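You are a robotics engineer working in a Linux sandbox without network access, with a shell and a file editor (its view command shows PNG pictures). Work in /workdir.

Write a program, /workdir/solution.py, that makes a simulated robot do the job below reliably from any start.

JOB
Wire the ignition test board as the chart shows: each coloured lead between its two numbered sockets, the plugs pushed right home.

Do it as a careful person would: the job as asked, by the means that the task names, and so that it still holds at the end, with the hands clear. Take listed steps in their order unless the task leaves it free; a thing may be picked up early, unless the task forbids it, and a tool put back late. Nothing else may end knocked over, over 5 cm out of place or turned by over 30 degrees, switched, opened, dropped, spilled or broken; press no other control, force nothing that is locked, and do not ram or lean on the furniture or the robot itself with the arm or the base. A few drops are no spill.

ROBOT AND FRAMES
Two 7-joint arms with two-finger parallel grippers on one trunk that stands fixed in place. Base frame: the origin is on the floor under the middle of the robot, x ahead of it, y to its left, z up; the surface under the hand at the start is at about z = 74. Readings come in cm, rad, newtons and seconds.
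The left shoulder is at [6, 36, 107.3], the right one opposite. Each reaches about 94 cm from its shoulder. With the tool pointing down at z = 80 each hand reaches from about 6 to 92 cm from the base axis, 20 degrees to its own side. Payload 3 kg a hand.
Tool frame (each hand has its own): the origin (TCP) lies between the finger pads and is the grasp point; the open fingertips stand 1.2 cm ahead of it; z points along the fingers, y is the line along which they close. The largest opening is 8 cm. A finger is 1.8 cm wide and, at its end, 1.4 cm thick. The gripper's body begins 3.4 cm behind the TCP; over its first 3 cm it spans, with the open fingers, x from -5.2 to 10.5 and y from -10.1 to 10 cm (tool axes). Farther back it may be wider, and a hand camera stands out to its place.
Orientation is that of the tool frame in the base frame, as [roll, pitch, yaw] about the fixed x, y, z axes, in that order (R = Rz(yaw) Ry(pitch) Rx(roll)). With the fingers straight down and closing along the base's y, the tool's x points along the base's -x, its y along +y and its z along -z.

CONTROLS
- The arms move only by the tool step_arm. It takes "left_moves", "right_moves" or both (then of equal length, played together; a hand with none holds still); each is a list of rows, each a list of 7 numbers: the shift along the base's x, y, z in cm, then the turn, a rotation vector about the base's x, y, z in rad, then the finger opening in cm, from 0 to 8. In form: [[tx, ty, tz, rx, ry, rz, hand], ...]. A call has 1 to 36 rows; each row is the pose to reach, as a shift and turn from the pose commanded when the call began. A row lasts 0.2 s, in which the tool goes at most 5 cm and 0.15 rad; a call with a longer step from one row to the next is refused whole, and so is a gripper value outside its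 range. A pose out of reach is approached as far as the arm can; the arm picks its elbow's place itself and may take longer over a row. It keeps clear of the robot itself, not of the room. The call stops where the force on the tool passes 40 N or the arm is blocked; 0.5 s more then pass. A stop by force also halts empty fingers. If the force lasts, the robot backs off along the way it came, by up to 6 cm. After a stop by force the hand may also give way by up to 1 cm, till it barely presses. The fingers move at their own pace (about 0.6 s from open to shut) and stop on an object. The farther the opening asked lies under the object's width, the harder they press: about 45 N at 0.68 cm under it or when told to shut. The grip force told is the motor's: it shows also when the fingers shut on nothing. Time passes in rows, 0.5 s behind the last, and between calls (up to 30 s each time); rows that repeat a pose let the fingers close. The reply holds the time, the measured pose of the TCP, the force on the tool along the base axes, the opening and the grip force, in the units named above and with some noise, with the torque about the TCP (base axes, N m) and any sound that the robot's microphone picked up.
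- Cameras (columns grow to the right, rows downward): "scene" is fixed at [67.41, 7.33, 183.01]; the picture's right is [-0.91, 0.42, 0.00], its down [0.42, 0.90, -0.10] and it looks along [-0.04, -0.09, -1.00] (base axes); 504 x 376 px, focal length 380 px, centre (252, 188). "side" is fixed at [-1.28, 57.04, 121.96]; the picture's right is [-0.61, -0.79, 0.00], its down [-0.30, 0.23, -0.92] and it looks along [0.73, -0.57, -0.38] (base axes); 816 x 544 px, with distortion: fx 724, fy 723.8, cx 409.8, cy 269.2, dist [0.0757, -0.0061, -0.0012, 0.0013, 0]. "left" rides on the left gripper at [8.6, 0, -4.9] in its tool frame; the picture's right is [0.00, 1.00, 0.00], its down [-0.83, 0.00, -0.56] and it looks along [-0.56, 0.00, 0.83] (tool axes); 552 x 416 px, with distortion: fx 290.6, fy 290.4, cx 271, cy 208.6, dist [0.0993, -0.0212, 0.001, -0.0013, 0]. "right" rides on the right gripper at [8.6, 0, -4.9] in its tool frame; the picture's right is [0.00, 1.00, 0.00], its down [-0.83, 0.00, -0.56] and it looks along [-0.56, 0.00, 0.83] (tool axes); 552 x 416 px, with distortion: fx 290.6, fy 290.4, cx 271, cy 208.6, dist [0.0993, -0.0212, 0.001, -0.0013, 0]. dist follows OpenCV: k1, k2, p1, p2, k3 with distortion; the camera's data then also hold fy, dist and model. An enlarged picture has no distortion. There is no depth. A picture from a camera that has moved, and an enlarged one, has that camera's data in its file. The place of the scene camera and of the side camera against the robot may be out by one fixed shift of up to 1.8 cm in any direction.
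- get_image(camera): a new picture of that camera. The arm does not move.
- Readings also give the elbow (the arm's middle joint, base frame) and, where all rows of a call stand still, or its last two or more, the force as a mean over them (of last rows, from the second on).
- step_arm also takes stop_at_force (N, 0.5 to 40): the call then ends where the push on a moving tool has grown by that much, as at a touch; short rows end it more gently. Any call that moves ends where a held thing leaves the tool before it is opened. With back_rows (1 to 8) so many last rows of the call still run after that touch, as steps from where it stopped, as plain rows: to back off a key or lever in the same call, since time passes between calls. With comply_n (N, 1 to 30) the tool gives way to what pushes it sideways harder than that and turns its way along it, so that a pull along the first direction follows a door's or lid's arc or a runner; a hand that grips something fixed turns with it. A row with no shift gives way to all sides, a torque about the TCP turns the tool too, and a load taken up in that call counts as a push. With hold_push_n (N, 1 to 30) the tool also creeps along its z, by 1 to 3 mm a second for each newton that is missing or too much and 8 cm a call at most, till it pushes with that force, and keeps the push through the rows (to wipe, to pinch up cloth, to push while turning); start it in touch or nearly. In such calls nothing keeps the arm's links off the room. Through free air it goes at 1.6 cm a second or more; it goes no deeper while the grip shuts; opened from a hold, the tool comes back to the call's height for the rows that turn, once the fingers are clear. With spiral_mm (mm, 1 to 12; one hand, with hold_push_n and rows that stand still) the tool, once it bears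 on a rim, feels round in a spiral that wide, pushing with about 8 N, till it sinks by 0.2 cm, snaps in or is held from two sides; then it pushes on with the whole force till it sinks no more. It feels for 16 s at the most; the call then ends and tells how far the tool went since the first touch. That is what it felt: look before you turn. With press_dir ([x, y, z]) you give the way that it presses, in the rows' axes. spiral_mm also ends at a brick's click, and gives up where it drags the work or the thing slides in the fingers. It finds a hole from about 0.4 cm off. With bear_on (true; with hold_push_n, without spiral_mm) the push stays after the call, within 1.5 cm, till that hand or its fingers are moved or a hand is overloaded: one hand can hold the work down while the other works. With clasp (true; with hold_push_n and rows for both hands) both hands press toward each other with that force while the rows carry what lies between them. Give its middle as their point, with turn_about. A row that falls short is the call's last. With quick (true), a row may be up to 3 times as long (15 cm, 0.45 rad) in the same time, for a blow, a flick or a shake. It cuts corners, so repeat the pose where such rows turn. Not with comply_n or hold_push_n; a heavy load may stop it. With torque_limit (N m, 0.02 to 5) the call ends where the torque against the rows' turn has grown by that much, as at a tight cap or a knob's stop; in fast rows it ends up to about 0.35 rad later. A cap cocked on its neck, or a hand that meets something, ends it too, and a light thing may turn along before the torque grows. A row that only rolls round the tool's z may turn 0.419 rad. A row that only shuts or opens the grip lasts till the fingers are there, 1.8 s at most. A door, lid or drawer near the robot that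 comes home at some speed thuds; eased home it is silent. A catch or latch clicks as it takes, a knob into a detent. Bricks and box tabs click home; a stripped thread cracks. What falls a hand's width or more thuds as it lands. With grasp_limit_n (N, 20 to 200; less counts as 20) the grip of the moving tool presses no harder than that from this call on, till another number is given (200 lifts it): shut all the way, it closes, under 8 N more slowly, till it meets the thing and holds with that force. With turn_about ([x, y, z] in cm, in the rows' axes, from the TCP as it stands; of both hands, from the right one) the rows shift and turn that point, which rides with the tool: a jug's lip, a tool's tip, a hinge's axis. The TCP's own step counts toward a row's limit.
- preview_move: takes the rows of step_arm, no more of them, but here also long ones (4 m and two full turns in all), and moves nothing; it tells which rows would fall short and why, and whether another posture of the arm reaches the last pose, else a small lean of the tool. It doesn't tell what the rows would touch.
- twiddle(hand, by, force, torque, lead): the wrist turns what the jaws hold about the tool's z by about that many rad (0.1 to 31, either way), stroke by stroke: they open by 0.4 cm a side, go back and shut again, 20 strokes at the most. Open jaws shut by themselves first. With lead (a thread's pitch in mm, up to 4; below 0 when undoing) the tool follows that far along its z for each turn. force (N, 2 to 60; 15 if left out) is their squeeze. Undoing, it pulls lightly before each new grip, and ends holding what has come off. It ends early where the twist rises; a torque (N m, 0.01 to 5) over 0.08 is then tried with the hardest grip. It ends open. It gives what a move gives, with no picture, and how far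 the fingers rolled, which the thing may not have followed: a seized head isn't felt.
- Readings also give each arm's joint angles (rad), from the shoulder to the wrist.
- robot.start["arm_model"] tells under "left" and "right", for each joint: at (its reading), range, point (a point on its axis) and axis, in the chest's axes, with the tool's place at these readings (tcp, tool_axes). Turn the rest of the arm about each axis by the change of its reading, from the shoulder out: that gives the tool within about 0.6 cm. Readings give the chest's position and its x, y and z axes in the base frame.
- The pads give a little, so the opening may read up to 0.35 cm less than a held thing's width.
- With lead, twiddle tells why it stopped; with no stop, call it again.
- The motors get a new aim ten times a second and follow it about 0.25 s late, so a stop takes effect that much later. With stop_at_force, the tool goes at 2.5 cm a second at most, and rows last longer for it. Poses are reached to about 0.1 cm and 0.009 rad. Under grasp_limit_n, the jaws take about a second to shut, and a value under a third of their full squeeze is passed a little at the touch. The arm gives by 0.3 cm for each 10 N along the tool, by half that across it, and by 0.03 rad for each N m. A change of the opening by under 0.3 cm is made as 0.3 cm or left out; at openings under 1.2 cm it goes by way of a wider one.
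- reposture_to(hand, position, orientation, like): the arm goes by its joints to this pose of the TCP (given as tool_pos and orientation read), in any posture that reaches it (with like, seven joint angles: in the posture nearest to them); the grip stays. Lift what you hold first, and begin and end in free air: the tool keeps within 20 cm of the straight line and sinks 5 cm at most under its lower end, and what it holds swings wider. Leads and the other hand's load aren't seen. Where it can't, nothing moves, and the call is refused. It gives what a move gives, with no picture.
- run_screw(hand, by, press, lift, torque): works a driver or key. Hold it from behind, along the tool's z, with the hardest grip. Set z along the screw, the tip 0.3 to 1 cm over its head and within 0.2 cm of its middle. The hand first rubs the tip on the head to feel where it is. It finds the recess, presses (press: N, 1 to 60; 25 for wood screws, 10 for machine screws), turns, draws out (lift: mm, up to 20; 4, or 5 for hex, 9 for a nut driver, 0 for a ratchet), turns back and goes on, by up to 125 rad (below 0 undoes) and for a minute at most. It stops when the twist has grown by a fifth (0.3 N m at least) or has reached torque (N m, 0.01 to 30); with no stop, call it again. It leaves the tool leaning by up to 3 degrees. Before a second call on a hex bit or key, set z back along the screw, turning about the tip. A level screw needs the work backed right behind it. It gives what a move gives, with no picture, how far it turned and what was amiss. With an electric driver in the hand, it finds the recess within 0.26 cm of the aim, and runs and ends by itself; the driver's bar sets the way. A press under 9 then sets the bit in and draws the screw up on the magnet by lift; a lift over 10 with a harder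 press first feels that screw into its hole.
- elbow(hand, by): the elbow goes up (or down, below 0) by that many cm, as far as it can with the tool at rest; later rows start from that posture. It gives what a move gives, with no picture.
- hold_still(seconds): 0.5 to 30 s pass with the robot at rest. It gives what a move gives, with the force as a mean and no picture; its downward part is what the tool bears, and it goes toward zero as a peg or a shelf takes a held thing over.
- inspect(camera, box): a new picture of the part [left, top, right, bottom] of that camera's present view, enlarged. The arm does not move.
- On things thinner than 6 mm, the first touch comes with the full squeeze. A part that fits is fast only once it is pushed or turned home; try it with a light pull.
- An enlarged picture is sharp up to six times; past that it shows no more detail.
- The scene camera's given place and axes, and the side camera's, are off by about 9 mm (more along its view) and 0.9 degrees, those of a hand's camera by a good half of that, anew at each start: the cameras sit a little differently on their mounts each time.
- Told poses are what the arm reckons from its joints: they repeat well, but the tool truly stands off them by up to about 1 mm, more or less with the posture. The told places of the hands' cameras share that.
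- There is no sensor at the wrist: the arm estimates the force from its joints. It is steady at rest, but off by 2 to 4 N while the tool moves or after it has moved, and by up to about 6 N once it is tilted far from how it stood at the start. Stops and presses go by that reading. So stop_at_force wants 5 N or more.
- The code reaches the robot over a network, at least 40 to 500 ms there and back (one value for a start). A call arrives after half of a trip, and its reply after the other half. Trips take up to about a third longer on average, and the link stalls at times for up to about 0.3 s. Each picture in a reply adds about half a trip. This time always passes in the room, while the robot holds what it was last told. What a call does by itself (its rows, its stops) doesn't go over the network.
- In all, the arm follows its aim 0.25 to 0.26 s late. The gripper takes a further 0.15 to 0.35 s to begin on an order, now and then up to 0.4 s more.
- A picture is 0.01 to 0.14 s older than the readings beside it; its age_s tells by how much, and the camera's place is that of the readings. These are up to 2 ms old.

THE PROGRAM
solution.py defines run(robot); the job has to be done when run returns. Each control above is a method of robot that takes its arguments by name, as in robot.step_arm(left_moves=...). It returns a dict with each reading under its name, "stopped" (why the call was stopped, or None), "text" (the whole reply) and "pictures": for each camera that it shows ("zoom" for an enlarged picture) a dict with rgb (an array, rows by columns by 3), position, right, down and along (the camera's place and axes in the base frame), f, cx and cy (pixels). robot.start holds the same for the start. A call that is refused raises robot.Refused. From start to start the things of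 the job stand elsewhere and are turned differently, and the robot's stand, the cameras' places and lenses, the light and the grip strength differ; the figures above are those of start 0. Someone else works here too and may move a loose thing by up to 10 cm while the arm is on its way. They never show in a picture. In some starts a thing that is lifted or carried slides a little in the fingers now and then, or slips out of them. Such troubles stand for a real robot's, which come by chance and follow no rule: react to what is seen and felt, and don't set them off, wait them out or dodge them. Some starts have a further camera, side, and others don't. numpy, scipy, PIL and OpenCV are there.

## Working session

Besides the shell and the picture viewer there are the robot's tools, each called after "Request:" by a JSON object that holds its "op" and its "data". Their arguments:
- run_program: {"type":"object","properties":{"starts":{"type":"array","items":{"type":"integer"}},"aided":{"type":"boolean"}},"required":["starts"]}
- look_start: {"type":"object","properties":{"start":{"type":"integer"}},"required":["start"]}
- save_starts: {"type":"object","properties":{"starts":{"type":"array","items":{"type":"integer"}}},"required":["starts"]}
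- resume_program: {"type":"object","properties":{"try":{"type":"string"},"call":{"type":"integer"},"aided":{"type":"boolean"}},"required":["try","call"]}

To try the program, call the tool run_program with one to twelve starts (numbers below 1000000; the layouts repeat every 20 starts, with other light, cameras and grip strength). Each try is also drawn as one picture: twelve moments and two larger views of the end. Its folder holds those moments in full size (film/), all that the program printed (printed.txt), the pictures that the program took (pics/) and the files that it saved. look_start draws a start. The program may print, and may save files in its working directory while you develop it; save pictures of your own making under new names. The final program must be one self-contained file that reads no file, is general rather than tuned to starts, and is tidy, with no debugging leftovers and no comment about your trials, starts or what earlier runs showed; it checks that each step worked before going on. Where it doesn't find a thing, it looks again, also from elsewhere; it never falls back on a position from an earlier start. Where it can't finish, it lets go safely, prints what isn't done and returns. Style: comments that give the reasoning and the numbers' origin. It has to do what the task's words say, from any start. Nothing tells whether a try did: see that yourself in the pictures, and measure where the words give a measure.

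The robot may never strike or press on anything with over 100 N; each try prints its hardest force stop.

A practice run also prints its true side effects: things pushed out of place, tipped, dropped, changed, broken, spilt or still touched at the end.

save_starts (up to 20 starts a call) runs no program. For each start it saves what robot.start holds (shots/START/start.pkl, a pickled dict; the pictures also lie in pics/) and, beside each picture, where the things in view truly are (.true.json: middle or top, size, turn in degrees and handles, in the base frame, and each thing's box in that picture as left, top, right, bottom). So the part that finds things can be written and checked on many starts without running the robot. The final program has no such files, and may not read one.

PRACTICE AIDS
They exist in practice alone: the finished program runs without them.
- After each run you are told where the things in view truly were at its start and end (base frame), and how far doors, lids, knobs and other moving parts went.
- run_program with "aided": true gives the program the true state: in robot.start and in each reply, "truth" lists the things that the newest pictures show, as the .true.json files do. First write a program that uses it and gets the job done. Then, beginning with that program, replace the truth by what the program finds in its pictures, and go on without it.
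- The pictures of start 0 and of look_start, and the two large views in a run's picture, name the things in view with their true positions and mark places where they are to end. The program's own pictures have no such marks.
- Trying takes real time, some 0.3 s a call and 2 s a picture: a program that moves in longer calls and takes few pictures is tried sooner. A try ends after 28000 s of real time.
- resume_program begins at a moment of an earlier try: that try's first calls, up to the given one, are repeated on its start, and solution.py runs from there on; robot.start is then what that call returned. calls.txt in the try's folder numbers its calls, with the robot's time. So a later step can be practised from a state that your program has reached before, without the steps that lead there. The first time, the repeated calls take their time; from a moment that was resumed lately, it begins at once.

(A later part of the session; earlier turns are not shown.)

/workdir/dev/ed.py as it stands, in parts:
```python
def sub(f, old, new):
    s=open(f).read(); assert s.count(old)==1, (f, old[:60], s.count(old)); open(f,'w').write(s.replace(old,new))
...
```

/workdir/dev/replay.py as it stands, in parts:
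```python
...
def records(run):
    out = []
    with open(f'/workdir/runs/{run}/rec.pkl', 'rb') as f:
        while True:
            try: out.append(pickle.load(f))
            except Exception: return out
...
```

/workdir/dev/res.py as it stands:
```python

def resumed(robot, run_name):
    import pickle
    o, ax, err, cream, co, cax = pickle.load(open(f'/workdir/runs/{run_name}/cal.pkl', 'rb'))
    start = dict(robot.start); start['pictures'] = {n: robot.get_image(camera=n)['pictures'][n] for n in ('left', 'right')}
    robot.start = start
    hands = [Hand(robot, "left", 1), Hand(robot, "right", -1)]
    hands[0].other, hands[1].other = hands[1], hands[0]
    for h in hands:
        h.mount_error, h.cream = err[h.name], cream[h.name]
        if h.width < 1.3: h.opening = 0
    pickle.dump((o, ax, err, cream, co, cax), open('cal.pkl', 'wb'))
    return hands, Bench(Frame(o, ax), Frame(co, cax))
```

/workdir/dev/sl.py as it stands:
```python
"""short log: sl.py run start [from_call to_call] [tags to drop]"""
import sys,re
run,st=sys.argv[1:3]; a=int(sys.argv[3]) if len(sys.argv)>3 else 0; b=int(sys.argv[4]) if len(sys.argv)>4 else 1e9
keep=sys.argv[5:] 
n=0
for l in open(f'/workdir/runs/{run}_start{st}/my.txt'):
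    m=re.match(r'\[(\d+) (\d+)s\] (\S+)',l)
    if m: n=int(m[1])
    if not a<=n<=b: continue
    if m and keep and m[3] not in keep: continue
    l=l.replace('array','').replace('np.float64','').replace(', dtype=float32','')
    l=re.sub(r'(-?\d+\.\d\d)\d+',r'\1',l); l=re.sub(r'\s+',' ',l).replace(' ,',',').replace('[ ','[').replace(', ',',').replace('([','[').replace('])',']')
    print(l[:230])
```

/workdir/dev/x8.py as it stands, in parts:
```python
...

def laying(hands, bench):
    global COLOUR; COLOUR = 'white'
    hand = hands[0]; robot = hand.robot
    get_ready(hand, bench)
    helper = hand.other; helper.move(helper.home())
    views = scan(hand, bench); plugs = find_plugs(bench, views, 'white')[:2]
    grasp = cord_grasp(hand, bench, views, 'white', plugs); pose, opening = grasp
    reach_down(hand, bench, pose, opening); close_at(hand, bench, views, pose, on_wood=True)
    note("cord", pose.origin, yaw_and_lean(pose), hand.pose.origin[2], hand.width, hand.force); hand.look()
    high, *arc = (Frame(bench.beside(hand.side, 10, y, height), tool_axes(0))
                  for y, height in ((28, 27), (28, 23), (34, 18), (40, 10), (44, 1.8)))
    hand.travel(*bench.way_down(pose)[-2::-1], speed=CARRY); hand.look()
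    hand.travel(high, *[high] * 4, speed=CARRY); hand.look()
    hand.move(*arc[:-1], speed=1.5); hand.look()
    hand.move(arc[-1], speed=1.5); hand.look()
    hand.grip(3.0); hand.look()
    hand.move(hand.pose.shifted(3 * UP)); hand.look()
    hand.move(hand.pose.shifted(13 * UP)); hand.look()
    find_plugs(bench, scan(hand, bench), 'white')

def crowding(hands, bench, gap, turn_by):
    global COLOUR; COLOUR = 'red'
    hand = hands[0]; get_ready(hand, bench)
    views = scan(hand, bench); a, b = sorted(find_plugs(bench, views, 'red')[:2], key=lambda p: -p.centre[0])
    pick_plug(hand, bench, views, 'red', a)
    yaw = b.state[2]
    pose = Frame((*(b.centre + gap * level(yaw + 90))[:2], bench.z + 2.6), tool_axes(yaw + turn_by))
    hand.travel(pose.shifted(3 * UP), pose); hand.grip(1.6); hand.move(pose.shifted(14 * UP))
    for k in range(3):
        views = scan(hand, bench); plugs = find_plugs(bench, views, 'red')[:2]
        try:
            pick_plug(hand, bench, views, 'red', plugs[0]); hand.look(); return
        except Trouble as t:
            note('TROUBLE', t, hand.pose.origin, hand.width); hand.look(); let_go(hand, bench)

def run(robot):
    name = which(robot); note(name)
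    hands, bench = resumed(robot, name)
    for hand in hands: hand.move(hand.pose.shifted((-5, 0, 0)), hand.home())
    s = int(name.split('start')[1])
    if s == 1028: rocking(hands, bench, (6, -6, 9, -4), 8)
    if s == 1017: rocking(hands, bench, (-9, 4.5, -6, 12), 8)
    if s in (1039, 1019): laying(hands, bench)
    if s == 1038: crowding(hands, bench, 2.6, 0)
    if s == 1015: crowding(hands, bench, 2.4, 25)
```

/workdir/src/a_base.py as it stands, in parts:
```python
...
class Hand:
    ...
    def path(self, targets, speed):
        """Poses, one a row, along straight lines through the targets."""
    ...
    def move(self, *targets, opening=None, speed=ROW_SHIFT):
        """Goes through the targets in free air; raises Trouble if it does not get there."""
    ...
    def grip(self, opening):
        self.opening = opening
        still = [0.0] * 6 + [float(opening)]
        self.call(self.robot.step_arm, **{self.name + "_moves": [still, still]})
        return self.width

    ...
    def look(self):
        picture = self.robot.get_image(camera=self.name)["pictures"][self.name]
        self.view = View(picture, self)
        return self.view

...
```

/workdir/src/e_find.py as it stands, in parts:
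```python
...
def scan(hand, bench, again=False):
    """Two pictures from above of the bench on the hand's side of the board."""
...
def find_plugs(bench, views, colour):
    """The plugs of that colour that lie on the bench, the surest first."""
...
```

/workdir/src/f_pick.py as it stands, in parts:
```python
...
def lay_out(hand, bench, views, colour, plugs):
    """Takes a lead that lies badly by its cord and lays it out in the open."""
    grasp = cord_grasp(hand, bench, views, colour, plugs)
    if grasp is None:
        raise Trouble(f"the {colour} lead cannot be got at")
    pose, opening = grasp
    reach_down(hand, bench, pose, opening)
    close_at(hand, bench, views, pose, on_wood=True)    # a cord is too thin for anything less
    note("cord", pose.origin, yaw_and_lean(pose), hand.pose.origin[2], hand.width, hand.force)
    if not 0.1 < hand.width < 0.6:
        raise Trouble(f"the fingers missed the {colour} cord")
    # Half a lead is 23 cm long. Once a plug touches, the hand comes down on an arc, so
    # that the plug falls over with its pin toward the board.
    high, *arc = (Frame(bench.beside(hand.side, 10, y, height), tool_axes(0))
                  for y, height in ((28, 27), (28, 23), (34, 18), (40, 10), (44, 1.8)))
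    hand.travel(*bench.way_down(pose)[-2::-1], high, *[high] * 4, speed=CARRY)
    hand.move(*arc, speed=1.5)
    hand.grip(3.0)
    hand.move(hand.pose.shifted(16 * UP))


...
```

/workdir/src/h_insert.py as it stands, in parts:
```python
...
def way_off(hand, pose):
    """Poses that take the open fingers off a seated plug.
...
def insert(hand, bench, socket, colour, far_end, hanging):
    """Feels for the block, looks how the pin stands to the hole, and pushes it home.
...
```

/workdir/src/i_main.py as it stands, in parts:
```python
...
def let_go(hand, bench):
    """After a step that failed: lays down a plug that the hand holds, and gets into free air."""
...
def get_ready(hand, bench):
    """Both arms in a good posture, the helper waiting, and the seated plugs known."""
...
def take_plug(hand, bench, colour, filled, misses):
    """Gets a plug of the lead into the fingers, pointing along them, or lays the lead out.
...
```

Request:
{"op": "run_program", "data": {"starts": [1028,1017,1039,1019,1038,1015], "aided": true}}

```text
start 1028: the program ran to its end; ended at 147 s after 98 calls; force stops 0; side effects: tb red b is still touched; picture: runs/021_start1028/film.png
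truly, at the start (base frame, cm): red lead middle [30.1, 25.1, 74.3]; red plug middle [29.6, 13.3, 74.6], turned -170.0 degrees; red plug middle [34.7, 14.2, 74.6], turned 11.0 degrees; blue lead middle [46.0, 21.5, 74.3]; blue plug middle [42.4, 10.3, 74.6], turned 175.0 degrees; blue plug middle [47.6, 9.8, 74.6], turned -4.0 degrees; white lead middle [53.2, 28.9, 74.3]; white plug middle [49.0, 17.8, 74.6], turned 173.0 degrees; white plug middle [54.2, 17.1, 74.6], turned -8.0 degrees; yellow lead middle [34.1, -52.8, 74.3]; yellow plug middle [28.8, -42.3, 74.6], turned -166.0 degrees; yellow plug middle [33.8, -41.0, 74.6], turned 15.0 degrees; green lead middle [48.1, -50.1, 74.5]; green plug middle [42.1, -40.4, 74.6], turned -167.0 degrees; green plug middle [46.4, -38.3, 74.6], turned 15.0 degrees; black lead middle [51.3, -50.1, 74.3]
truly, at the end (base frame, cm): red lead middle [39.2, -3.5, 78.9]; red plug middle [37.8, 13.6, 75.0], turned 79.0 degrees; red plug middle [32.5, -10.6, 81.2], turned -174.0 degrees; blue lead middle [46.1, 21.5, 74.3]; blue plug middle [42.4, 10.3, 74.6], turned -8.0 degrees; blue plug middle [47.6, 9.8, 74.6], turned -3.0 degrees; white lead middle [53.2, 28.9, 74.3]; white plug middle [49.0, 17.8, 74.6], turned 173.0 degrees; white plug middle [54.2, 17.1, 74.6], turned -8.0 degrees; yellow lead middle [34.1, -52.8, 74.3]; yellow plug middle [28.8, -42.3, 74.6], turned -166.0 degrees; yellow plug middle [33.8, -41.0, 74.6], turned 15.0 degrees; green lead middle [48.1, -50.1, 74.5]; green plug middle [42.1, -40.4, 74.6], turned -167.0 degrees; green plug middle [46.4, -38.3, 74.6], turned 15.0 degrees; black lead middle [51.3, -50.1, 74.3]

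start 1017: the program ran to its end; ended at 158 s after 90 calls; force stops 0; side effects: tb red b is still touched; picture: runs/021_start1017/film.png
truly, at the start (base frame, cm): red lead middle [34.4, 29.5, 74.3]; red plug middle [28.9, 19.1, 74.6], turned 165.0 degrees; red plug middle [33.9, 17.7, 74.6], turned -15.0 degrees; blue lead middle [42.9, 29.9, 74.3]; blue plug middle [40.7, 18.3, 74.6], turned -178.0 degrees; blue plug middle [45.9, 18.5, 74.6], turned -178.0 degrees; white lead middle [59.3, 30.6, 74.3]; white plug middle [51.8, 21.4, 74.6], turned 153.0 degrees; white plug middle [56.4, 19.1, 74.6], turned -26.0 degrees; yellow lead middle [30.0, -45.9, 74.3]; yellow plug middle [31.4, -34.2, 74.6], turned 160.0 degrees; yellow plug middle [36.3, -36.0, 74.6], turned -20.0 degrees; green lead middle [43.0, -48.4, 74.3]; green plug middle [41.0, -36.8, 74.6], turned 177.0 degrees; green plug middle [46.2, -37.1, 74.6], turned -3.0 degrees; black lead middle [53.5, -44.5, 74.3]
truly, at the end (base frame, cm): red lead middle [41.3, 2.8, 79.3]; red plug middle [42.2, 19.6, 75.0], turned 6.0 degrees; red plug middle [33.6, -3.9, 80.6], turned -176.0 degrees; blue lead middle [42.9, 29.9, 74.3]; blue plug middle [40.7, 18.3, 74.6], turned -178.0 degrees; blue plug middle [45.9, 18.5, 74.6], turned -178.0 degrees; white lead middle [59.3, 30.6, 74.3]; white plug middle [51.8, 21.4, 74.6], turned 153.0 degrees; white plug middle [56.4, 19.1, 74.6], turned -26.0 degrees; yellow lead middle [30.0, -45.9, 74.3]; yellow plug middle [31.4, -34.2, 74.6], turned 160.0 degrees; yellow plug middle [36.3, -36.0, 74.6], turned -20.0 degrees; green lead middle [43.0, -48.4, 74.3]; green plug middle [41.0, -36.8, 74.6], turned 177.0 degrees; green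 plug middle [46.2, -37.1, 74.6], turned -3.0 degrees; black lead middle [53.5, -44.5, 74.3]

start 1039: the program ran to its end; ended at 53 s after 36 calls; force stops 0; side effects: tb white lead is still touched; picture: runs/021_start1039/film.png
truly, at the start (base frame, cm): red lead middle [35.2, 24.6, 74.3]; red plug middle [33.1, 13.0, 74.6], turned -178.0 degrees; red plug middle [38.3, 13.2, 74.6], turned 2.0 degrees; blue lead middle [49.1, 25.0, 74.3]; blue plug middle [44.9, 14.0, 74.6], turned 171.0 degrees; blue plug middle [50.0, 13.3, 74.6], turned 171.0 degrees; white lead middle [65.9, 25.4, 74.2]; white plug middle [60.6, 15.1, 74.6], turned 162.0 degrees; white plug middle [65.5, 13.4, 74.6], turned -18.0 degrees; yellow lead middle [40.1, -53.2, 74.4]; yellow plug middle [35.0, -42.6, 74.6], turned 12.0 degrees; yellow plug middle [39.9, -41.3, 74.6], turned 1.0 degrees; green lead middle [43.3, -49.3, 74.3]; green plug middle [46.1, -37.9, 74.6], turned 154.0 degrees; green plug middle [50.7, -40.3, 74.6], turned 156.0 degrees; black lead middle [62.6, -52.2, 74.3]
truly, at the end (base frame, cm): red lead middle [35.2, 24.6, 74.3]; red plug middle [33.1, 13.0, 74.6], turned -178.0 degrees; red plug middle [38.3, 13.2, 74.6], turned 2.0 degrees; blue lead middle [49.1, 25.0, 74.3]; blue plug middle [44.9, 14.0, 74.6], turned 171.0 degrees; blue plug middle [50.0, 13.3, 74.6], turned 171.0 degrees; white lead middle [50.1, 10.5, 83.5]; white plug middle [41.8, 12.5, 87.6], turned 129.0 degrees; white plug middle [63.9, 12.5, 74.6], turned 114.0 degrees; yellow lead middle [40.1, -53.2, 74.4]; yellow plug middle [35.0, -42.6, 74.6], turned 12.0 degrees; yellow plug middle [39.9, -41.3, 74.6], turned 1.0 degrees; green lead middle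 [43.3, -49.3, 74.3]; green plug middle [46.1, -37.9, 74.6], turned 154.0 degrees; green plug middle [50.7, -40.3, 74.6], turned 156.0 degrees; black lead middle [62.6, -52.2, 74.3]

start 1019: the program ran to its end; ended at 66 s after 36 calls; force stops 0; side effects: tb white lead is still touched; picture: runs/021_start1019/film.png
truly, at the start (base frame, cm): red lead middle [35.2, 24.6, 74.3]; red plug middle [33.1, 13.0, 74.6], turned -178.0 degrees; red plug middle [38.3, 13.2, 74.6], turned 2.0 degrees; blue lead middle [49.1, 25.0, 74.3]; blue plug middle [44.9, 14.0, 74.6], turned 171.0 degrees; blue plug middle [50.0, 13.3, 74.6], turned 171.0 degrees; white lead middle [65.9, 25.4, 74.2]; white plug middle [60.6, 15.1, 74.6], turned 162.0 degrees; white plug middle [65.5, 13.4, 74.6], turned -18.0 degrees; yellow lead middle [40.1, -53.2, 74.4]; yellow plug middle [35.0, -42.6, 74.6], turned 12.0 degrees; yellow plug middle [39.9, -41.3, 74.6], turned 1.0 degrees; green lead middle [43.3, -49.3, 74.3]; green plug middle [46.1, -37.9, 74.6], turned 154.0 degrees; green plug middle [50.7, -40.3, 74.6], turned 156.0 degrees; black lead middle [62.6, -52.2, 74.3]
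truly, at the end (base frame, cm): red lead middle [35.2, 24.6, 74.3]; red plug middle [33.1, 13.0, 74.6], turned -178.0 degrees; red plug middle [38.3, 13.2, 74.6], turned 2.0 degrees; blue lead middle [49.1, 25.0, 74.3]; blue plug middle [44.9, 14.0, 74.6], turned 171.0 degrees; blue plug middle [50.0, 13.3, 74.6], turned 171.0 degrees; white lead middle [50.2, 10.4, 83.5]; white plug middle [41.9, 12.9, 88.1], turned 122.0 degrees; white plug middle [63.8, 12.6, 74.6], turned 114.0 degrees; yellow lead middle [40.1, -53.2, 74.4]; yellow plug middle [35.0, -42.6, 74.6], turned 12.0 degrees; yellow plug middle [39.9, -41.3, 74.6], turned 1.0 degrees; green lead middle [43.3, -49.3, 74.3]; green plug middle [46.1, -37.9, 74.6], turned 154.0 degrees; green plug middle [50.7, -40.3, 74.6], turned 156.0 degrees; black lead middle [62.6, -52.2, 74.3]

start 1038: the program ran to its end; ended at 69 s after 50 calls; force stops 0; side effects: tb red a is still touched; picture: runs/021_start1038/film.png
truly, at the start (base frame, cm): red lead middle [47.0, 30.0, 74.3]; red plug middle [45.5, 18.3, 74.6], turned -175.0 degrees; red plug middle [50.7, 18.8, 74.6], turned 5.0 degrees; blue lead middle [57.3, 32.8, 74.4]; blue plug middle [54.1, 20.9, 74.6], turned 175.0 degrees; blue plug middle [59.4, 21.7, 74.6], turned -178.0 degrees; white lead middle [62.1, 27.5, 74.3]; white plug middle [63.9, 15.8, 74.6], turned 20.0 degrees; white plug middle [68.7, 17.7, 74.6], turned 22.0 degrees; yellow lead middle [42.6, -46.2, 74.2]; yellow plug middle [46.8, -35.1, 74.6], turned -34.0 degrees; yellow plug middle [51.1, -38.0, 74.6], turned -34.0 degrees; green lead middle [57.8, -43.7, 74.3]; green plug middle [58.4, -31.9, 74.6], turned 164.0 degrees; green plug middle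 [63.4, -33.4, 74.6], turned -16.0 degrees; black lead middle [73.0, -46.1, 74.3]
truly, at the end (base frame, cm): red lead middle [45.3, 30.1, 77.9]; red plug middle [45.4, 18.4, 84.6], turned 5.0 degrees; red plug middle [49.6, 20.3, 74.6], turned -1.0 degrees; blue lead middle [57.3, 32.8, 74.4]; blue plug middle [54.1, 20.9, 74.6], turned 175.0 degrees; blue plug middle [59.4, 21.7, 74.6], turned -178.0 degrees; white lead middle [62.1, 27.5, 74.3]; white plug middle [63.9, 15.8, 74.6], turned 20.0 degrees; white plug middle [68.7, 17.7, 74.6], turned 22.0 degrees; yellow lead middle [42.6, -46.2, 74.2]; yellow plug middle [46.8, -35.1, 74.6], turned -34.0 degrees; yellow plug middle [51.1, -38.0, 74.6], turned -34.0 degrees; green lead middle [57.8, -43.7, 74.3]; green plug middle [58.4, -31.9, 74.6], turned 164.0 degrees; green plug middle [63.4, -33.4, 74.6], turned -16.0 degrees; black lead middle [73.0, -46.1, 74.3]

start 1015: the program ran to its end; ended at 77 s after 50 calls; force stops 0; side effects: tb red a is still touched; picture: runs/021_start1015/film.png
truly, at the start (base frame, cm): red lead middle [37.1, 23.2, 74.3]; red plug middle [36.0, 11.4, 74.6], turned -172.0 degrees; red plug middle [41.2, 12.1, 74.6], turned 8.0 degrees; blue lead middle [55.5, 23.1, 74.3]; blue plug middle [48.7, 13.4, 74.6], turned 157.0 degrees; blue plug middle [53.5, 11.4, 74.6], turned -22.0 degrees; white lead middle [63.6, 24.2, 74.3]; white plug middle [59.3, 13.1, 74.6], turned 171.0 degrees; white plug middle [64.4, 12.4, 74.6], turned -9.0 degrees; yellow lead middle [40.8, -54.1, 74.3]; yellow plug middle [35.8, -43.4, 74.6], turned -167.0 degrees; yellow plug middle [40.8, -42.2, 74.6], turned 13.0 degrees; green lead middle [50.3, -50.3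, 74.3]; green plug middle [45.8, -39.4, 74.6], turned -170.0 degrees; green plug middle [50.9, -38.5, 74.6], turned 10.0 degrees; black lead middle [64.0, -50.8, 74.3]
truly, at the end (base frame, cm): red lead middle [37.0, 23.4, 77.3]; red plug middle [39.0, 14.2, 84.6], turned -151.0 degrees; red plug middle [38.8, 11.5, 74.6], turned 0.0 degrees; blue lead middle [55.5, 23.1, 74.3]; blue plug middle [48.7, 13.4, 74.6], turned 157.0 degrees; blue plug middle [53.5, 11.4, 74.6], turned -22.0 degrees; white lead middle [63.6, 24.2, 74.3]; white plug middle [59.3, 13.1, 74.6], turned 171.0 degrees; white plug middle [64.4, 12.4, 74.6], turned -9.0 degrees; yellow lead middle [40.8, -54.1, 74.3]; yellow plug middle [35.8, -43.4, 74.6], turned -167.0 degrees; yellow plug middle [40.8, -42.2, 74.6], turned 13.0 degrees; green lead middle [50.3, -50.3, 74.3]; green plug middle [45.8, -39.4, 74.6], turned -170.0 degrees; green plug middle [50.9, -38.5, 74.6], turned 10.0 degrees; black lead middle [64.0, -50.8, 74.3]
```

```bash
cd /workdir; for s in 1028 1017; do python3 dev/sl.py 021 $s 0 999 tip push RESULT | cut -c1-120; done; for s in 1038 1015; do python3 dev/sl.py 021 $s 0 999 plugs picked TROUBLE | cut -c1-150; done; python3 - <<'E'
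import glob,cv2,numpy as np
fs=sorted(glob.glob('runs/021_start1039/pics/*_left.png'))[-10:]
ims=[cv2.resize(cv2.imread(f),None,fx=0.6,fy=0.6,interpolation=cv2.INTER_AREA) for f in fs]
cv2.imwrite('/tmp/m.png',np.vstack([np.hstack(ims[:5]),np.hstack(ims[5:])]))
E
```

```text
[36 68s] tip 0 12 1.12 0.65 0.0 
[40 74s] tip 6 13.12 -5.0 0.61 0.01 
[44 79s] push False 0.51 [-0.03 0.02 -0.51 ] 0.62 0.76 [-2.2 2.3 2.2] 1.1 [[38.1,13.7,75.0],68),[32.2,-10.6,79.6],6)] 
[47 82s] push True 0.95 [0.24 0.10 -0.89 ] 0.96 0.68 [-0.9 1. 1.9] 1.1 [[38.1,13.7,75.0],68),[32.4,-10.6,79.2],1)] 
[47 82s] RESULT 6 True 
[51 88s] tip 0 13.12 -0.37 0.62 -0.01 
[55 93s] tip -6 12.75 6.12 0.60 -0.02 
[61 100s] push False 0.71 [-0.1 -0.02 -0.71 ] 0.68 0.70 [-0.4 -1.1 -0.2] 1.1 [[38.0,13.7,75.0],68),[32.5,-10.5,79.4],5)]
[66 106s] push True 0.90 [-0.08 -0.00 -0.92 ] 0.89 0.65 [-1.3 0.9 -0.7] 1.1 [[38.0,13.7,75.0],68),[32.4,-10.6,79.2],2)] 
[66 106s] RESULT -6 True 
[70 112s] tip 0 12.75 -3.12 0.60 0.00 
[74 117s] tip 9 9.62 -8.87 0.60 0.03 
[80 124s] push False 0.36 [-0.01 0.00 -0.37 ] 0.5 0.76 [-1.9 1.2 1.1] 1.1 [[37.9,13.7,75.0],68),[32.0,-10.7,79.7],10)] 
[83 126s] push True 0.96 [0.34 0.12 -0.9 ] 0.95 0.67 [-0.8 -0.2 0.7] 1.1 [[37.9,13.7,75.0],68),[32.3,-10.6,79.2],3)] 
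[83 126s] RESULT 9 True 
[87 132s] tip 0 9.62 0.0 0.6 -0.03 
[91 137s] tip -4 9.62 2.75 0.59 -0.00 
[97 144s] push True 0.92 [-0.04 0.01 -0.93 ] 0.89 0.64 [-1.5 3.1 2.4] 1.1 [[37.8,13.6,75.0],68),[32.5,-10.6,79.2],4)] 
[97 144s] RESULT -4 True 
cpu 13.7 
[35 75s] tip 0 12 0.37 0.59 -0.15 
[39 82s] tip -9 12.37 8.62 0.56 -0.00 
[45 90s] push False 0.30 [-0.05 0.00 -0.31 ] 0.18 0.68 [-0.7 -0.5 1.3] 1.11 [[42.5,19.7,75.0],68),[34.0,-3.7,79.8],10)] 
[48 93s] push True 0.93 [-0.36 -0.07 -0.9 ] 0.90 0.62 [-0.1 -0.8 2.2] 1.11 [[42.4,19.7,75.0],68),[33.8,-3.8,79.2],4)] 
[48 93s] RESULT -9 True 
[52 100s] tip 0.0 12.37 1.0 0.57 -0.03 
[56 106s] tip 4.5 13.37 -3.5 0.6 0.01 
[60 112s] push True 0.92 [-0.01 0.03 -0.92 ] 0.98 0.69 [0.2 0.3 2. ] 1.11 [[42.3,19.6,75.0],68),[33.6,-3.9,79.2],3)] 
[60 112s] RESULT 4.5 True 
[64 119s] tip 0 13.37 0.37 0.60 -0.00 
[68 126s] tip -6 13.75 6.12 0.58 -0.01 
[72 132s] push False 0.45 [-0.08 -0.03 -0.45] 0.39 0.69 [-1.2 0.5 2.1] 1.11 [[42.4,19.6,75.0],68),[33.9,-3.8,79.6],6)] 
[75 136s] push True 0.95 [-0.35 -0.09 -0.93] 0.95 0.64 [-2.2 -0.3 1. ] 1.11 [[42.4,19.6,75.0],68),[33.7,-3.8,79.2],0)] 
[75 136s] RESULT -6 True 
[79 142s] tip 0 13.75 0.37 0.60 -0.01 
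[83 149s] tip 12 14.12 -6.5 0.51 0.00 
[89 156s] push False 0.04 [-0.04 -0.00 -0.04 ] 0.11 0.66 [0.9 -0.9 -0.9] 1.11 [[42.2,19.6,75.0],68),[33.6,-3.9,80.1],12)
[90 158s] RESULT 12 False 
cpu 13.0 
[10 14s] plugs red [([45.39,18.26,275.25,0.,0. ],[0.98,0.99]),([50.58,18.74,275.25,0.,0. ],[0.98,0.99])] [0.99,0.99,0.99,0.99,0.57] [[45.5,18.3,74.6],
[16 23s] picked -0.00 1.06 [50.61 18.91 75.46] [-0.9 0.1 0. ] 
[25 34s] plugs red [([45.42,18.22,270.75,0.,0. ],[0.98,0.99]),([47.82,18.13,261.,1.5,0. ],[0.97,0.99])] [0.99,0.98,0.99,0.98,0.62] [[45.5,18.3,74.6],9
[35 50s] TROUBLE something was under the fingers [45.46 18.33 75.45] 5.25 
[42 58s] plugs red [([45.44,18.29,269.25,1.5,0. ],[0.97,0.99]),([48.71,21.28,243.75,3.,0. ],[0.97,0.98])] [0.98,0.98,0.98,0.98,0.92] [[45.5,18.3,74.6]
[48 68s] picked 0.00 1.06 [45.37 18.43 75.46] [-1. 0.8 -0.5] 
cpu 4.2 
[10 14s] plugs red [([35.98,11.43,276.75,1.5,0. ],[0.97,0.98]),([41.14,12.14,277.5,0.,0. ],[0.97,0.98])] [0.98,0.98,0.98,0.98,0.56,0.58] [[36.0,11.4,7
[16 25s] picked -0.00 1.06 [41.14 12.37 75.43] [-0.5 0. 0.2] 
[25 37s] plugs red [([38.39,11.36,277.5,3.,0. ],[0.97,0.98]),([35.93,11.47,276.75,1.5,0. ],[0.96,0.98])] [0.98,0.97,0.98,0.97,0.57,0.58] [[36.0,11.4,7
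[35 55s] TROUBLE something was under the fingers [38.38 11.54 75.5 ] 5.33 
[42 64s] plugs red [([34.61,14.26,290.25,6.,0. ],[0.97,0.99]),([38.39,11.34,277.5,0.,0. ],[0.96,0.99])] [0.98,0.97,0.98,0.97,0.98,0.41,0.41] [[34.7,14
[48 74s] picked 0.04 1.06 [34.56 14.42 75.52] [1.9 1.1 0.5] 
cpu 4.7 
```

View /tmp/m.png

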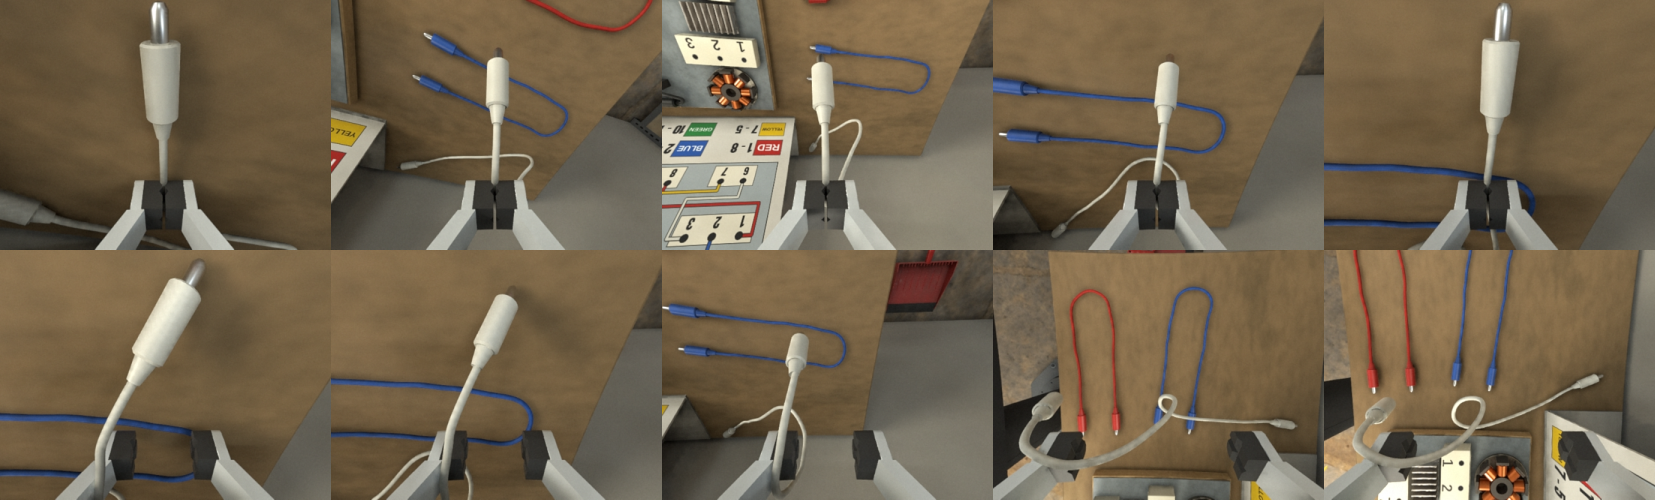

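```bash
cd /workdir && for s in 1039 1019; do python3 dev/sl.py 021 $s 0 999 cord | cut -c1-150; done; python3 - <<'E'
import sys; sys.path.insert(0,'dev')
from replay import *
for s in (1039,1019):
    for n,name,kw,r in records(f'021_start{s}')[13:32]:
        if name=='step_arm': print(s,n,np.round(r['left_tool_pos'],1),r['left_width'],r['left_grasp_force'],r['left_contact_force'],[l for l in r['text'].split('\n') if l.startswith('heard')])
fs=sorted(glob.glob('runs/021_start1019/pics/*_left.png'))[-10:]
ims=[cv2.resize(cv2.imread(fs[k])[210:,130:400],None,fx=2,fy=2,interpolation=cv2.INTER_CUBIC) for k in (0,2,4,5,6,7)]
cv2.imwrite('/tmp/m.png',np.vstack([np.hstack(ims[:3]),np.hstack(ims[3:])]))
E
ls runs/021_start1019/film
```

```text
[11 17s] cord grasp 3.33 ((6.80),5.46) 
[16 32s] cord [62.53 20.87 75.41] ((20.0),(0.0)) 75.22 0.14 [-1. 2.7 -0.1] 
cpu 4.7 
[11 21s] cord grasp 3.33 ((6.80),5.46) 
[16 38s] cord [62.51 21.14 75.44] ((20.0),(0.0)) 75.26 0.21 [-0.3 -0.2 2.2] 
cpu 4.6 
1039 13 [62.6 20.9 77. ] 5.51 0.1 [-0.2, 1.8, -0.1] []
1039 14 [62.5 20.9 75.4] 5.51 0.1 [-0.7, 3.5, -0.4] []
1039 15 [62.5 20.9 75.2] 5.51 0.1 [-1.3, 2.9, -0.4] []
1039 16 [62.5 20.9 75.2] 0.14 39.0 [-1.0, 2.7, -0.1] []
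1039 18 [47.3 20.9 91.4] 0.14 38.8 [-0.9, 1.4, -0.2] []
1039 20 [ 47.4  14.2 101. ] 0.14 38.9 [-0.4, 0.9, 0.2] []
1039 22 [47.5 26.1 84. ] 0.14 39.3 [-2.9, 0.7, -0.5] []
1039 24 [47.5 30.2 75.8] 0.14 39.3 [-1.3, 1.3, 1.6] []
1039 26 [47.5 30.2 75.8] 3.03 0.1 [-1.2, 1.3, 1.3] []
1039 28 [47.4 30.2 78.7] 3.03 0.1 [-1.1, 0.7, -0.2] []
1039 30 [47.4 30.3 91.7] 3.03 0.1 [-1.9, 0.2, 0.1] []
1019 13 [62.5 21.2 77.1] 5.5 0.0 [-0.4, 0.9, 2.0] []
1019 14 [62.6 21.1 75.4] 5.5 0.1 [0.0, 0.5, 2.1] []
1019 15 [62.5 21.1 75.3] 5.5 0.0 [0.0, 0.0, 1.7] []
1019 16 [62.5 21.1 75.3] 0.21 40.4 [-0.3, -0.2, 2.2] []
1019 18 [47.3 21.2 91.4] 0.21 39.7 [-1.2, 0.0, 0.6] []
1019 20 [ 47.5  14.3 101. ] 0.21 40.4 [-1.7, 0.6, 1.3] []
1019 22 [47.5 26.2 84. ] 0.21 40.4 [-1.1, 0.6, 2.3] []
1019 24 [47.4 30.2 75.8] 0.21 40.3 [-1.7, 1.0, 1.5] []
1019 26 [47.4 30.2 75.8] 2.99 0.1 [-0.8, 0.8, 1.8] []
1019 28 [47.4 30.2 78.8] 2.99 0.0 [-0.4, -1.2, 1.6] []
1019 30 [47.4 30.2 91.8] 2.99 0.0 [-0.8, 0.5, 0.8] []
00_0s.png
01_6s.png
02_13s.png
03_19s.png
04_30s.png
05_36s.png
06_36s.png
07_41s.png
08_49s.png
09_54s.png
10_62s.png
11_66s.png
```

View /tmp/m.png

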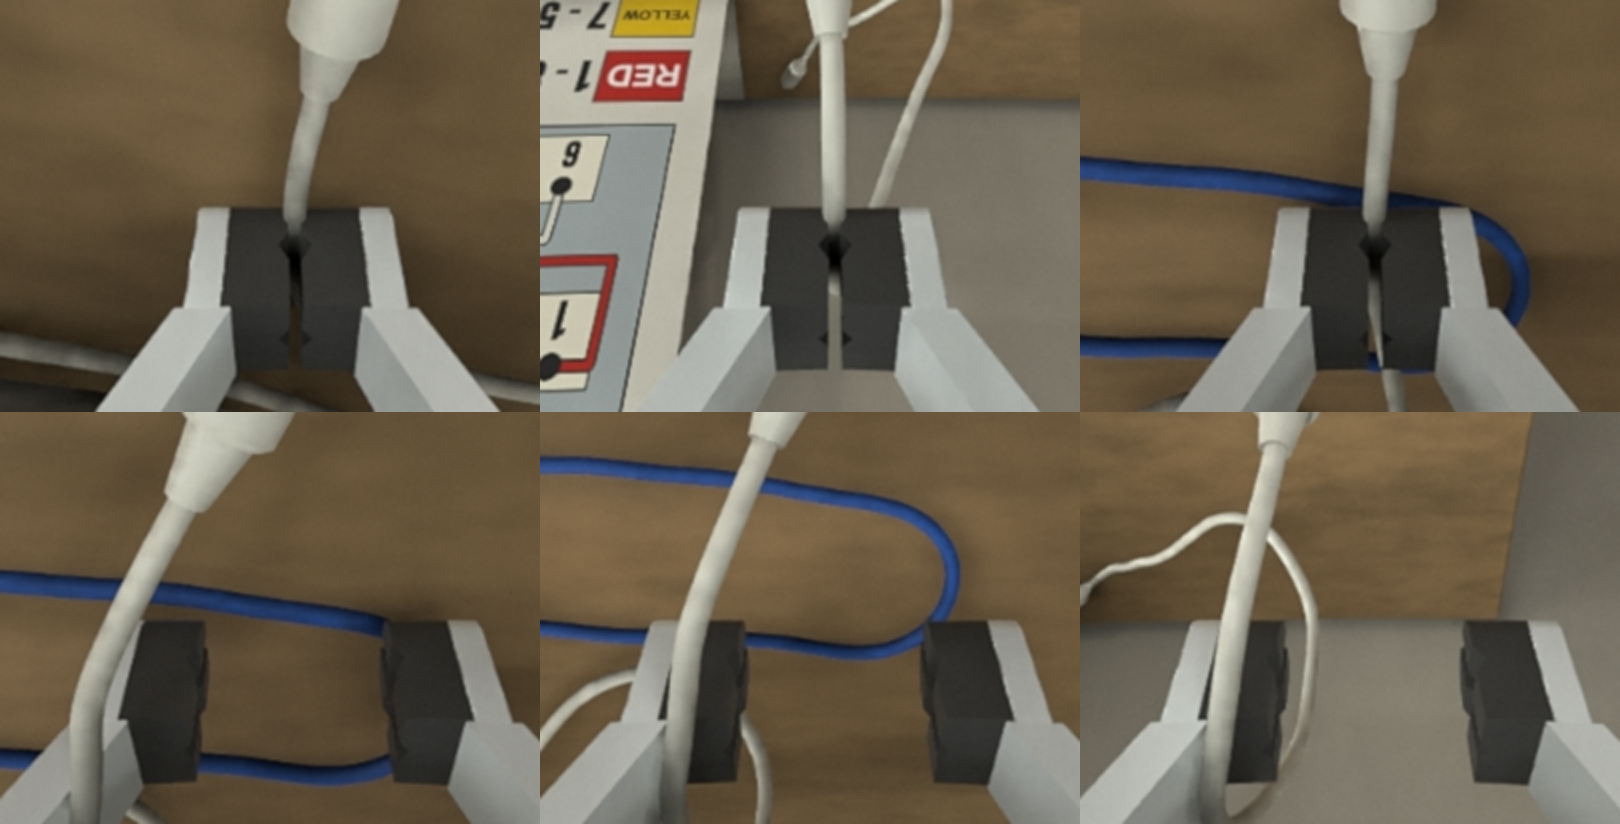

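```bash
cd /workdir && python3 - <<'E'
import sys; sys.path.insert(0,'dev')
from replay import *
R=records('020_start1039')
for n,name,kw,r in R[386:416]:
    if 'right_tool_pos' in r and ('right_moves' in kw or kw.get('hand')=='right'): print(n,name[:5],np.round(r['right_tool_pos'],1),np.round(r['right_joint angles'],2),np.round(r['right_elbow']),str(r['stopped'])[:90])
print(R[404][3]['text'][:400])
print([ (j['range']) for j in R[0][3]['arm_model']['right']['joints']] if 'joints' in R[0][3]['arm_model']['right'] else R[0][3]['arm_model']['right'].keys())
E
grep -c "near the robot" runs/01[0-9]*/calls.txt runs/020*/calls.txt | grep -v ":0"
```

```text
386 step_ [ 46.5 -36.3  96.6] [-0.1  -0.27  0.1   2.66  0.04  0.75 -1.61] [  6. -35. 140.] None
387 step_ [ 46.5 -39.8 100.9] [-0.19 -0.16 -0.19  2.47  0.73  1.28  0.5 ] [  9. -38. 140.] None
388 step_ [ 46.4 -39.8 100.9] [-0.21 -0.17 -0.18  2.48  0.73  1.27  0.8 ] [  9. -38. 140.] None
389 step_ [ 46.5 -36.8  96. ] [-0.26  0.21 -0.23  2.39  1.07  1.67  0.45] [ 19. -42. 136.] None
390 step_ [ 46.5 -36.8  96. ] [-0.26  0.21 -0.23  2.39  1.07  1.67  0.45] [ 19. -42. 136.] None
393 step_ [ 37.1 -17.9  82.1] [-0.63  0.18  0.96  2.79 -1.34  0.26  1.8 ] [ 18. -37. 138.] None
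394 step_ [ 37.  -18.   80.9] [-0.58  0.26  0.91  2.76 -1.47  0.3   1.9 ] [ 20. -38. 137.] stopped in row 8 (right hand): the force on the tool changed by as much as was asked; the 
396 step_ [ 37.1 -18.   81.3] [-0.6   0.23  0.92  2.77 -1.43  0.28  1.87] [ 20. -37. 137.] None
397 step_ [ 37.1 -17.3  81.3] [-0.58  0.24  0.92  2.75 -1.43  0.29  1.87] [ 20. -37. 137.] None
398 step_ [ 37.2 -17.3  81.2] [-0.58  0.25  0.92  2.75 -1.42  0.3   1.88] [ 20. -37. 137.] None
399 step_ [ 37.2 -17.3  81.2] [-0.58  0.25  0.92  2.75 -1.43  0.3   1.87] [ 20. -37. 137.] None
400 step_ [ 37.2 -17.2  79.9] [-0.54  0.32  0.87  2.72 -1.54  0.33  1.96] [ 22. -38. 136.] stopped in row 8 (right hand): the force on the tool changed by as much as was asked; the 
402 step_ [ 37.2 -17.2  79.9] [-0.53  0.32  0.87  2.72 -1.52  0.34  1.96] [ 22. -38. 136.] None
403 step_ [ 34.7 -16.8  82.4] [-0.61  0.11  1.01  2.84 -1.23  0.21  1.77] [ 16. -35. 138.] None
404 step_ [ 34.6 -16.7  82.9] [-0.51  0.05  0.94  2.87 -1.08  0.17  1.67] [ 15. -33. 139.] stopped in row 3 (right hand): the arm was blocked (arm near the robot's body); the comman
405 step_ [ 34.6 -16.8  82.9] [-0.51  0.05  0.94  2.87 -1.09  0.17  1.67] [ 15. -33. 139.] None
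406 step_ [ 34.  -16.6  92. ] [ 1.15 -0.46 -0.64  2.93 -0.75  0.57  1.36] [  7. -45. 139.] None
407 step_ [ 34.  -16.7  95.9] [ 1.17 -0.6  -0.61  2.9  -0.7   0.76  1.32] [  6. -49. 137.] None
408 step_ [ 34.  -16.8  91.9] [ 1.16 -0.45 -0.66  2.93 -0.73  0.58  1.32] [  7. -45. 139.] None
409 step_ [ 37.2 -17.1  80. ] [ 1.1   0.23 -0.68  2.8  -0.99 -0.04  1.61] [ 17. -26. 136.] None
410 step_ [ 37.2 -17.2  79.9] [ 1.11  0.23 -0.69  2.8  -0.99 -0.03  1.61] [ 17. -26. 136.] None
411 step_ [ 37.2 -17.2  79.9] [ 1.12  0.24 -0.7   2.8  -1.   -0.04  1.62] [ 17. -26. 136.] stopped in row 5 (right hand): the force on the tool changed by as much as was asked; the 
412 step_ [ 37.2 -17.2  79.9] [ 1.12  0.24 -0.7   2.8  -1.   -0.04  1.62] [ 17. -26. 136.] None
413 step_ [ 34.6 -16.7  82.4] [ 1.16  0.06 -0.71  2.88 -0.96  0.09  1.58] [ 14. -31. 138.] None
414 step_ [ 34.  -16.6  92. ] [ 1.18 -0.46 -0.67  2.93 -0.75  0.58  1.34] [  8. -46. 138.] None
415 step_ [ 34.  -16.6  95.9] [ 1.17 -0.6  -0.61  2.9  -0.67  0.76  1.29] [  6. -49. 137.] None
t: 788.0
left_tool_pos: [45.98, 20.24, 103.96]
left_orientation: [-1.569, 0.002, -3.14]
left_contact_force: [-2.6, 3.5, 2.0]
left_wrist_torque: [-0.03, -0.03, -0.07]
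left_width: 3.6
left_grasp_force: 0.0
left_joint angles: [0.103, -0.017, -0.241, 2.583, 1.454, 1.642, -1.0]
left_elbow: [13.6, 37.21, 139.01]
right_tool_pos: [34.56, -16.71, 82.91]
right_orientation: [3.138, 0.194, 2.966]
right_contac
dict_keys(['at', 'range', 'point', 'axis', 'slides', 'tcp', 'tool_axes'])
```

```bash
cd /workdir && python3 - <<'E'
import sys; sys.path.insert(0,'dev')
from ed import *
sub('src/f_pick.py','''    # that the plug falls over with its pin toward the board.
''','''    # that the plug falls over with its pin toward the board. Let go any lower, the cord
    # would spring up and hook itself over a pad.
''')
sub('src/f_pick.py','(40, 10), (44, 1.8)))','(40, 10), (43, 6)))')
sub('src/i_main.py','''        hand.grip(3.0)
        hand.move(*way[-2::-1])''','''        hand.grip(3.0)
        hand.move(*way_off(hand, hand.pose))''')
s=open('dev/x8.py').read()
a=s.index('def laying'); b=s.index('def crowding')
s=s[:a]+'''def laying(hands, bench, colour):
    global COLOUR; COLOUR = colour
    hand = hands[colour == 'black']; get_ready(hand, bench)
    views = scan(hand, bench); plugs = find_plugs(bench, views, colour)[:2]
    lay_out(hand, bench, views, colour, plugs); hand.look()
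    take_plug(hand, bench, colour, [], 0)
    let_go(hand, bench); hand.look()
    find_plugs(bench, scan(hand, bench), colour)

'''+s[b:]
s=s[:s.index('    if s == 1028')]+'''    laying(hands, bench, 'black' if s in (1038, 1017) else 'white')
'''
open('dev/x8.py','w').write(s)
E
sh dev/build.sh dev/res.py dev/x8.py
```

```text
(no output)
```

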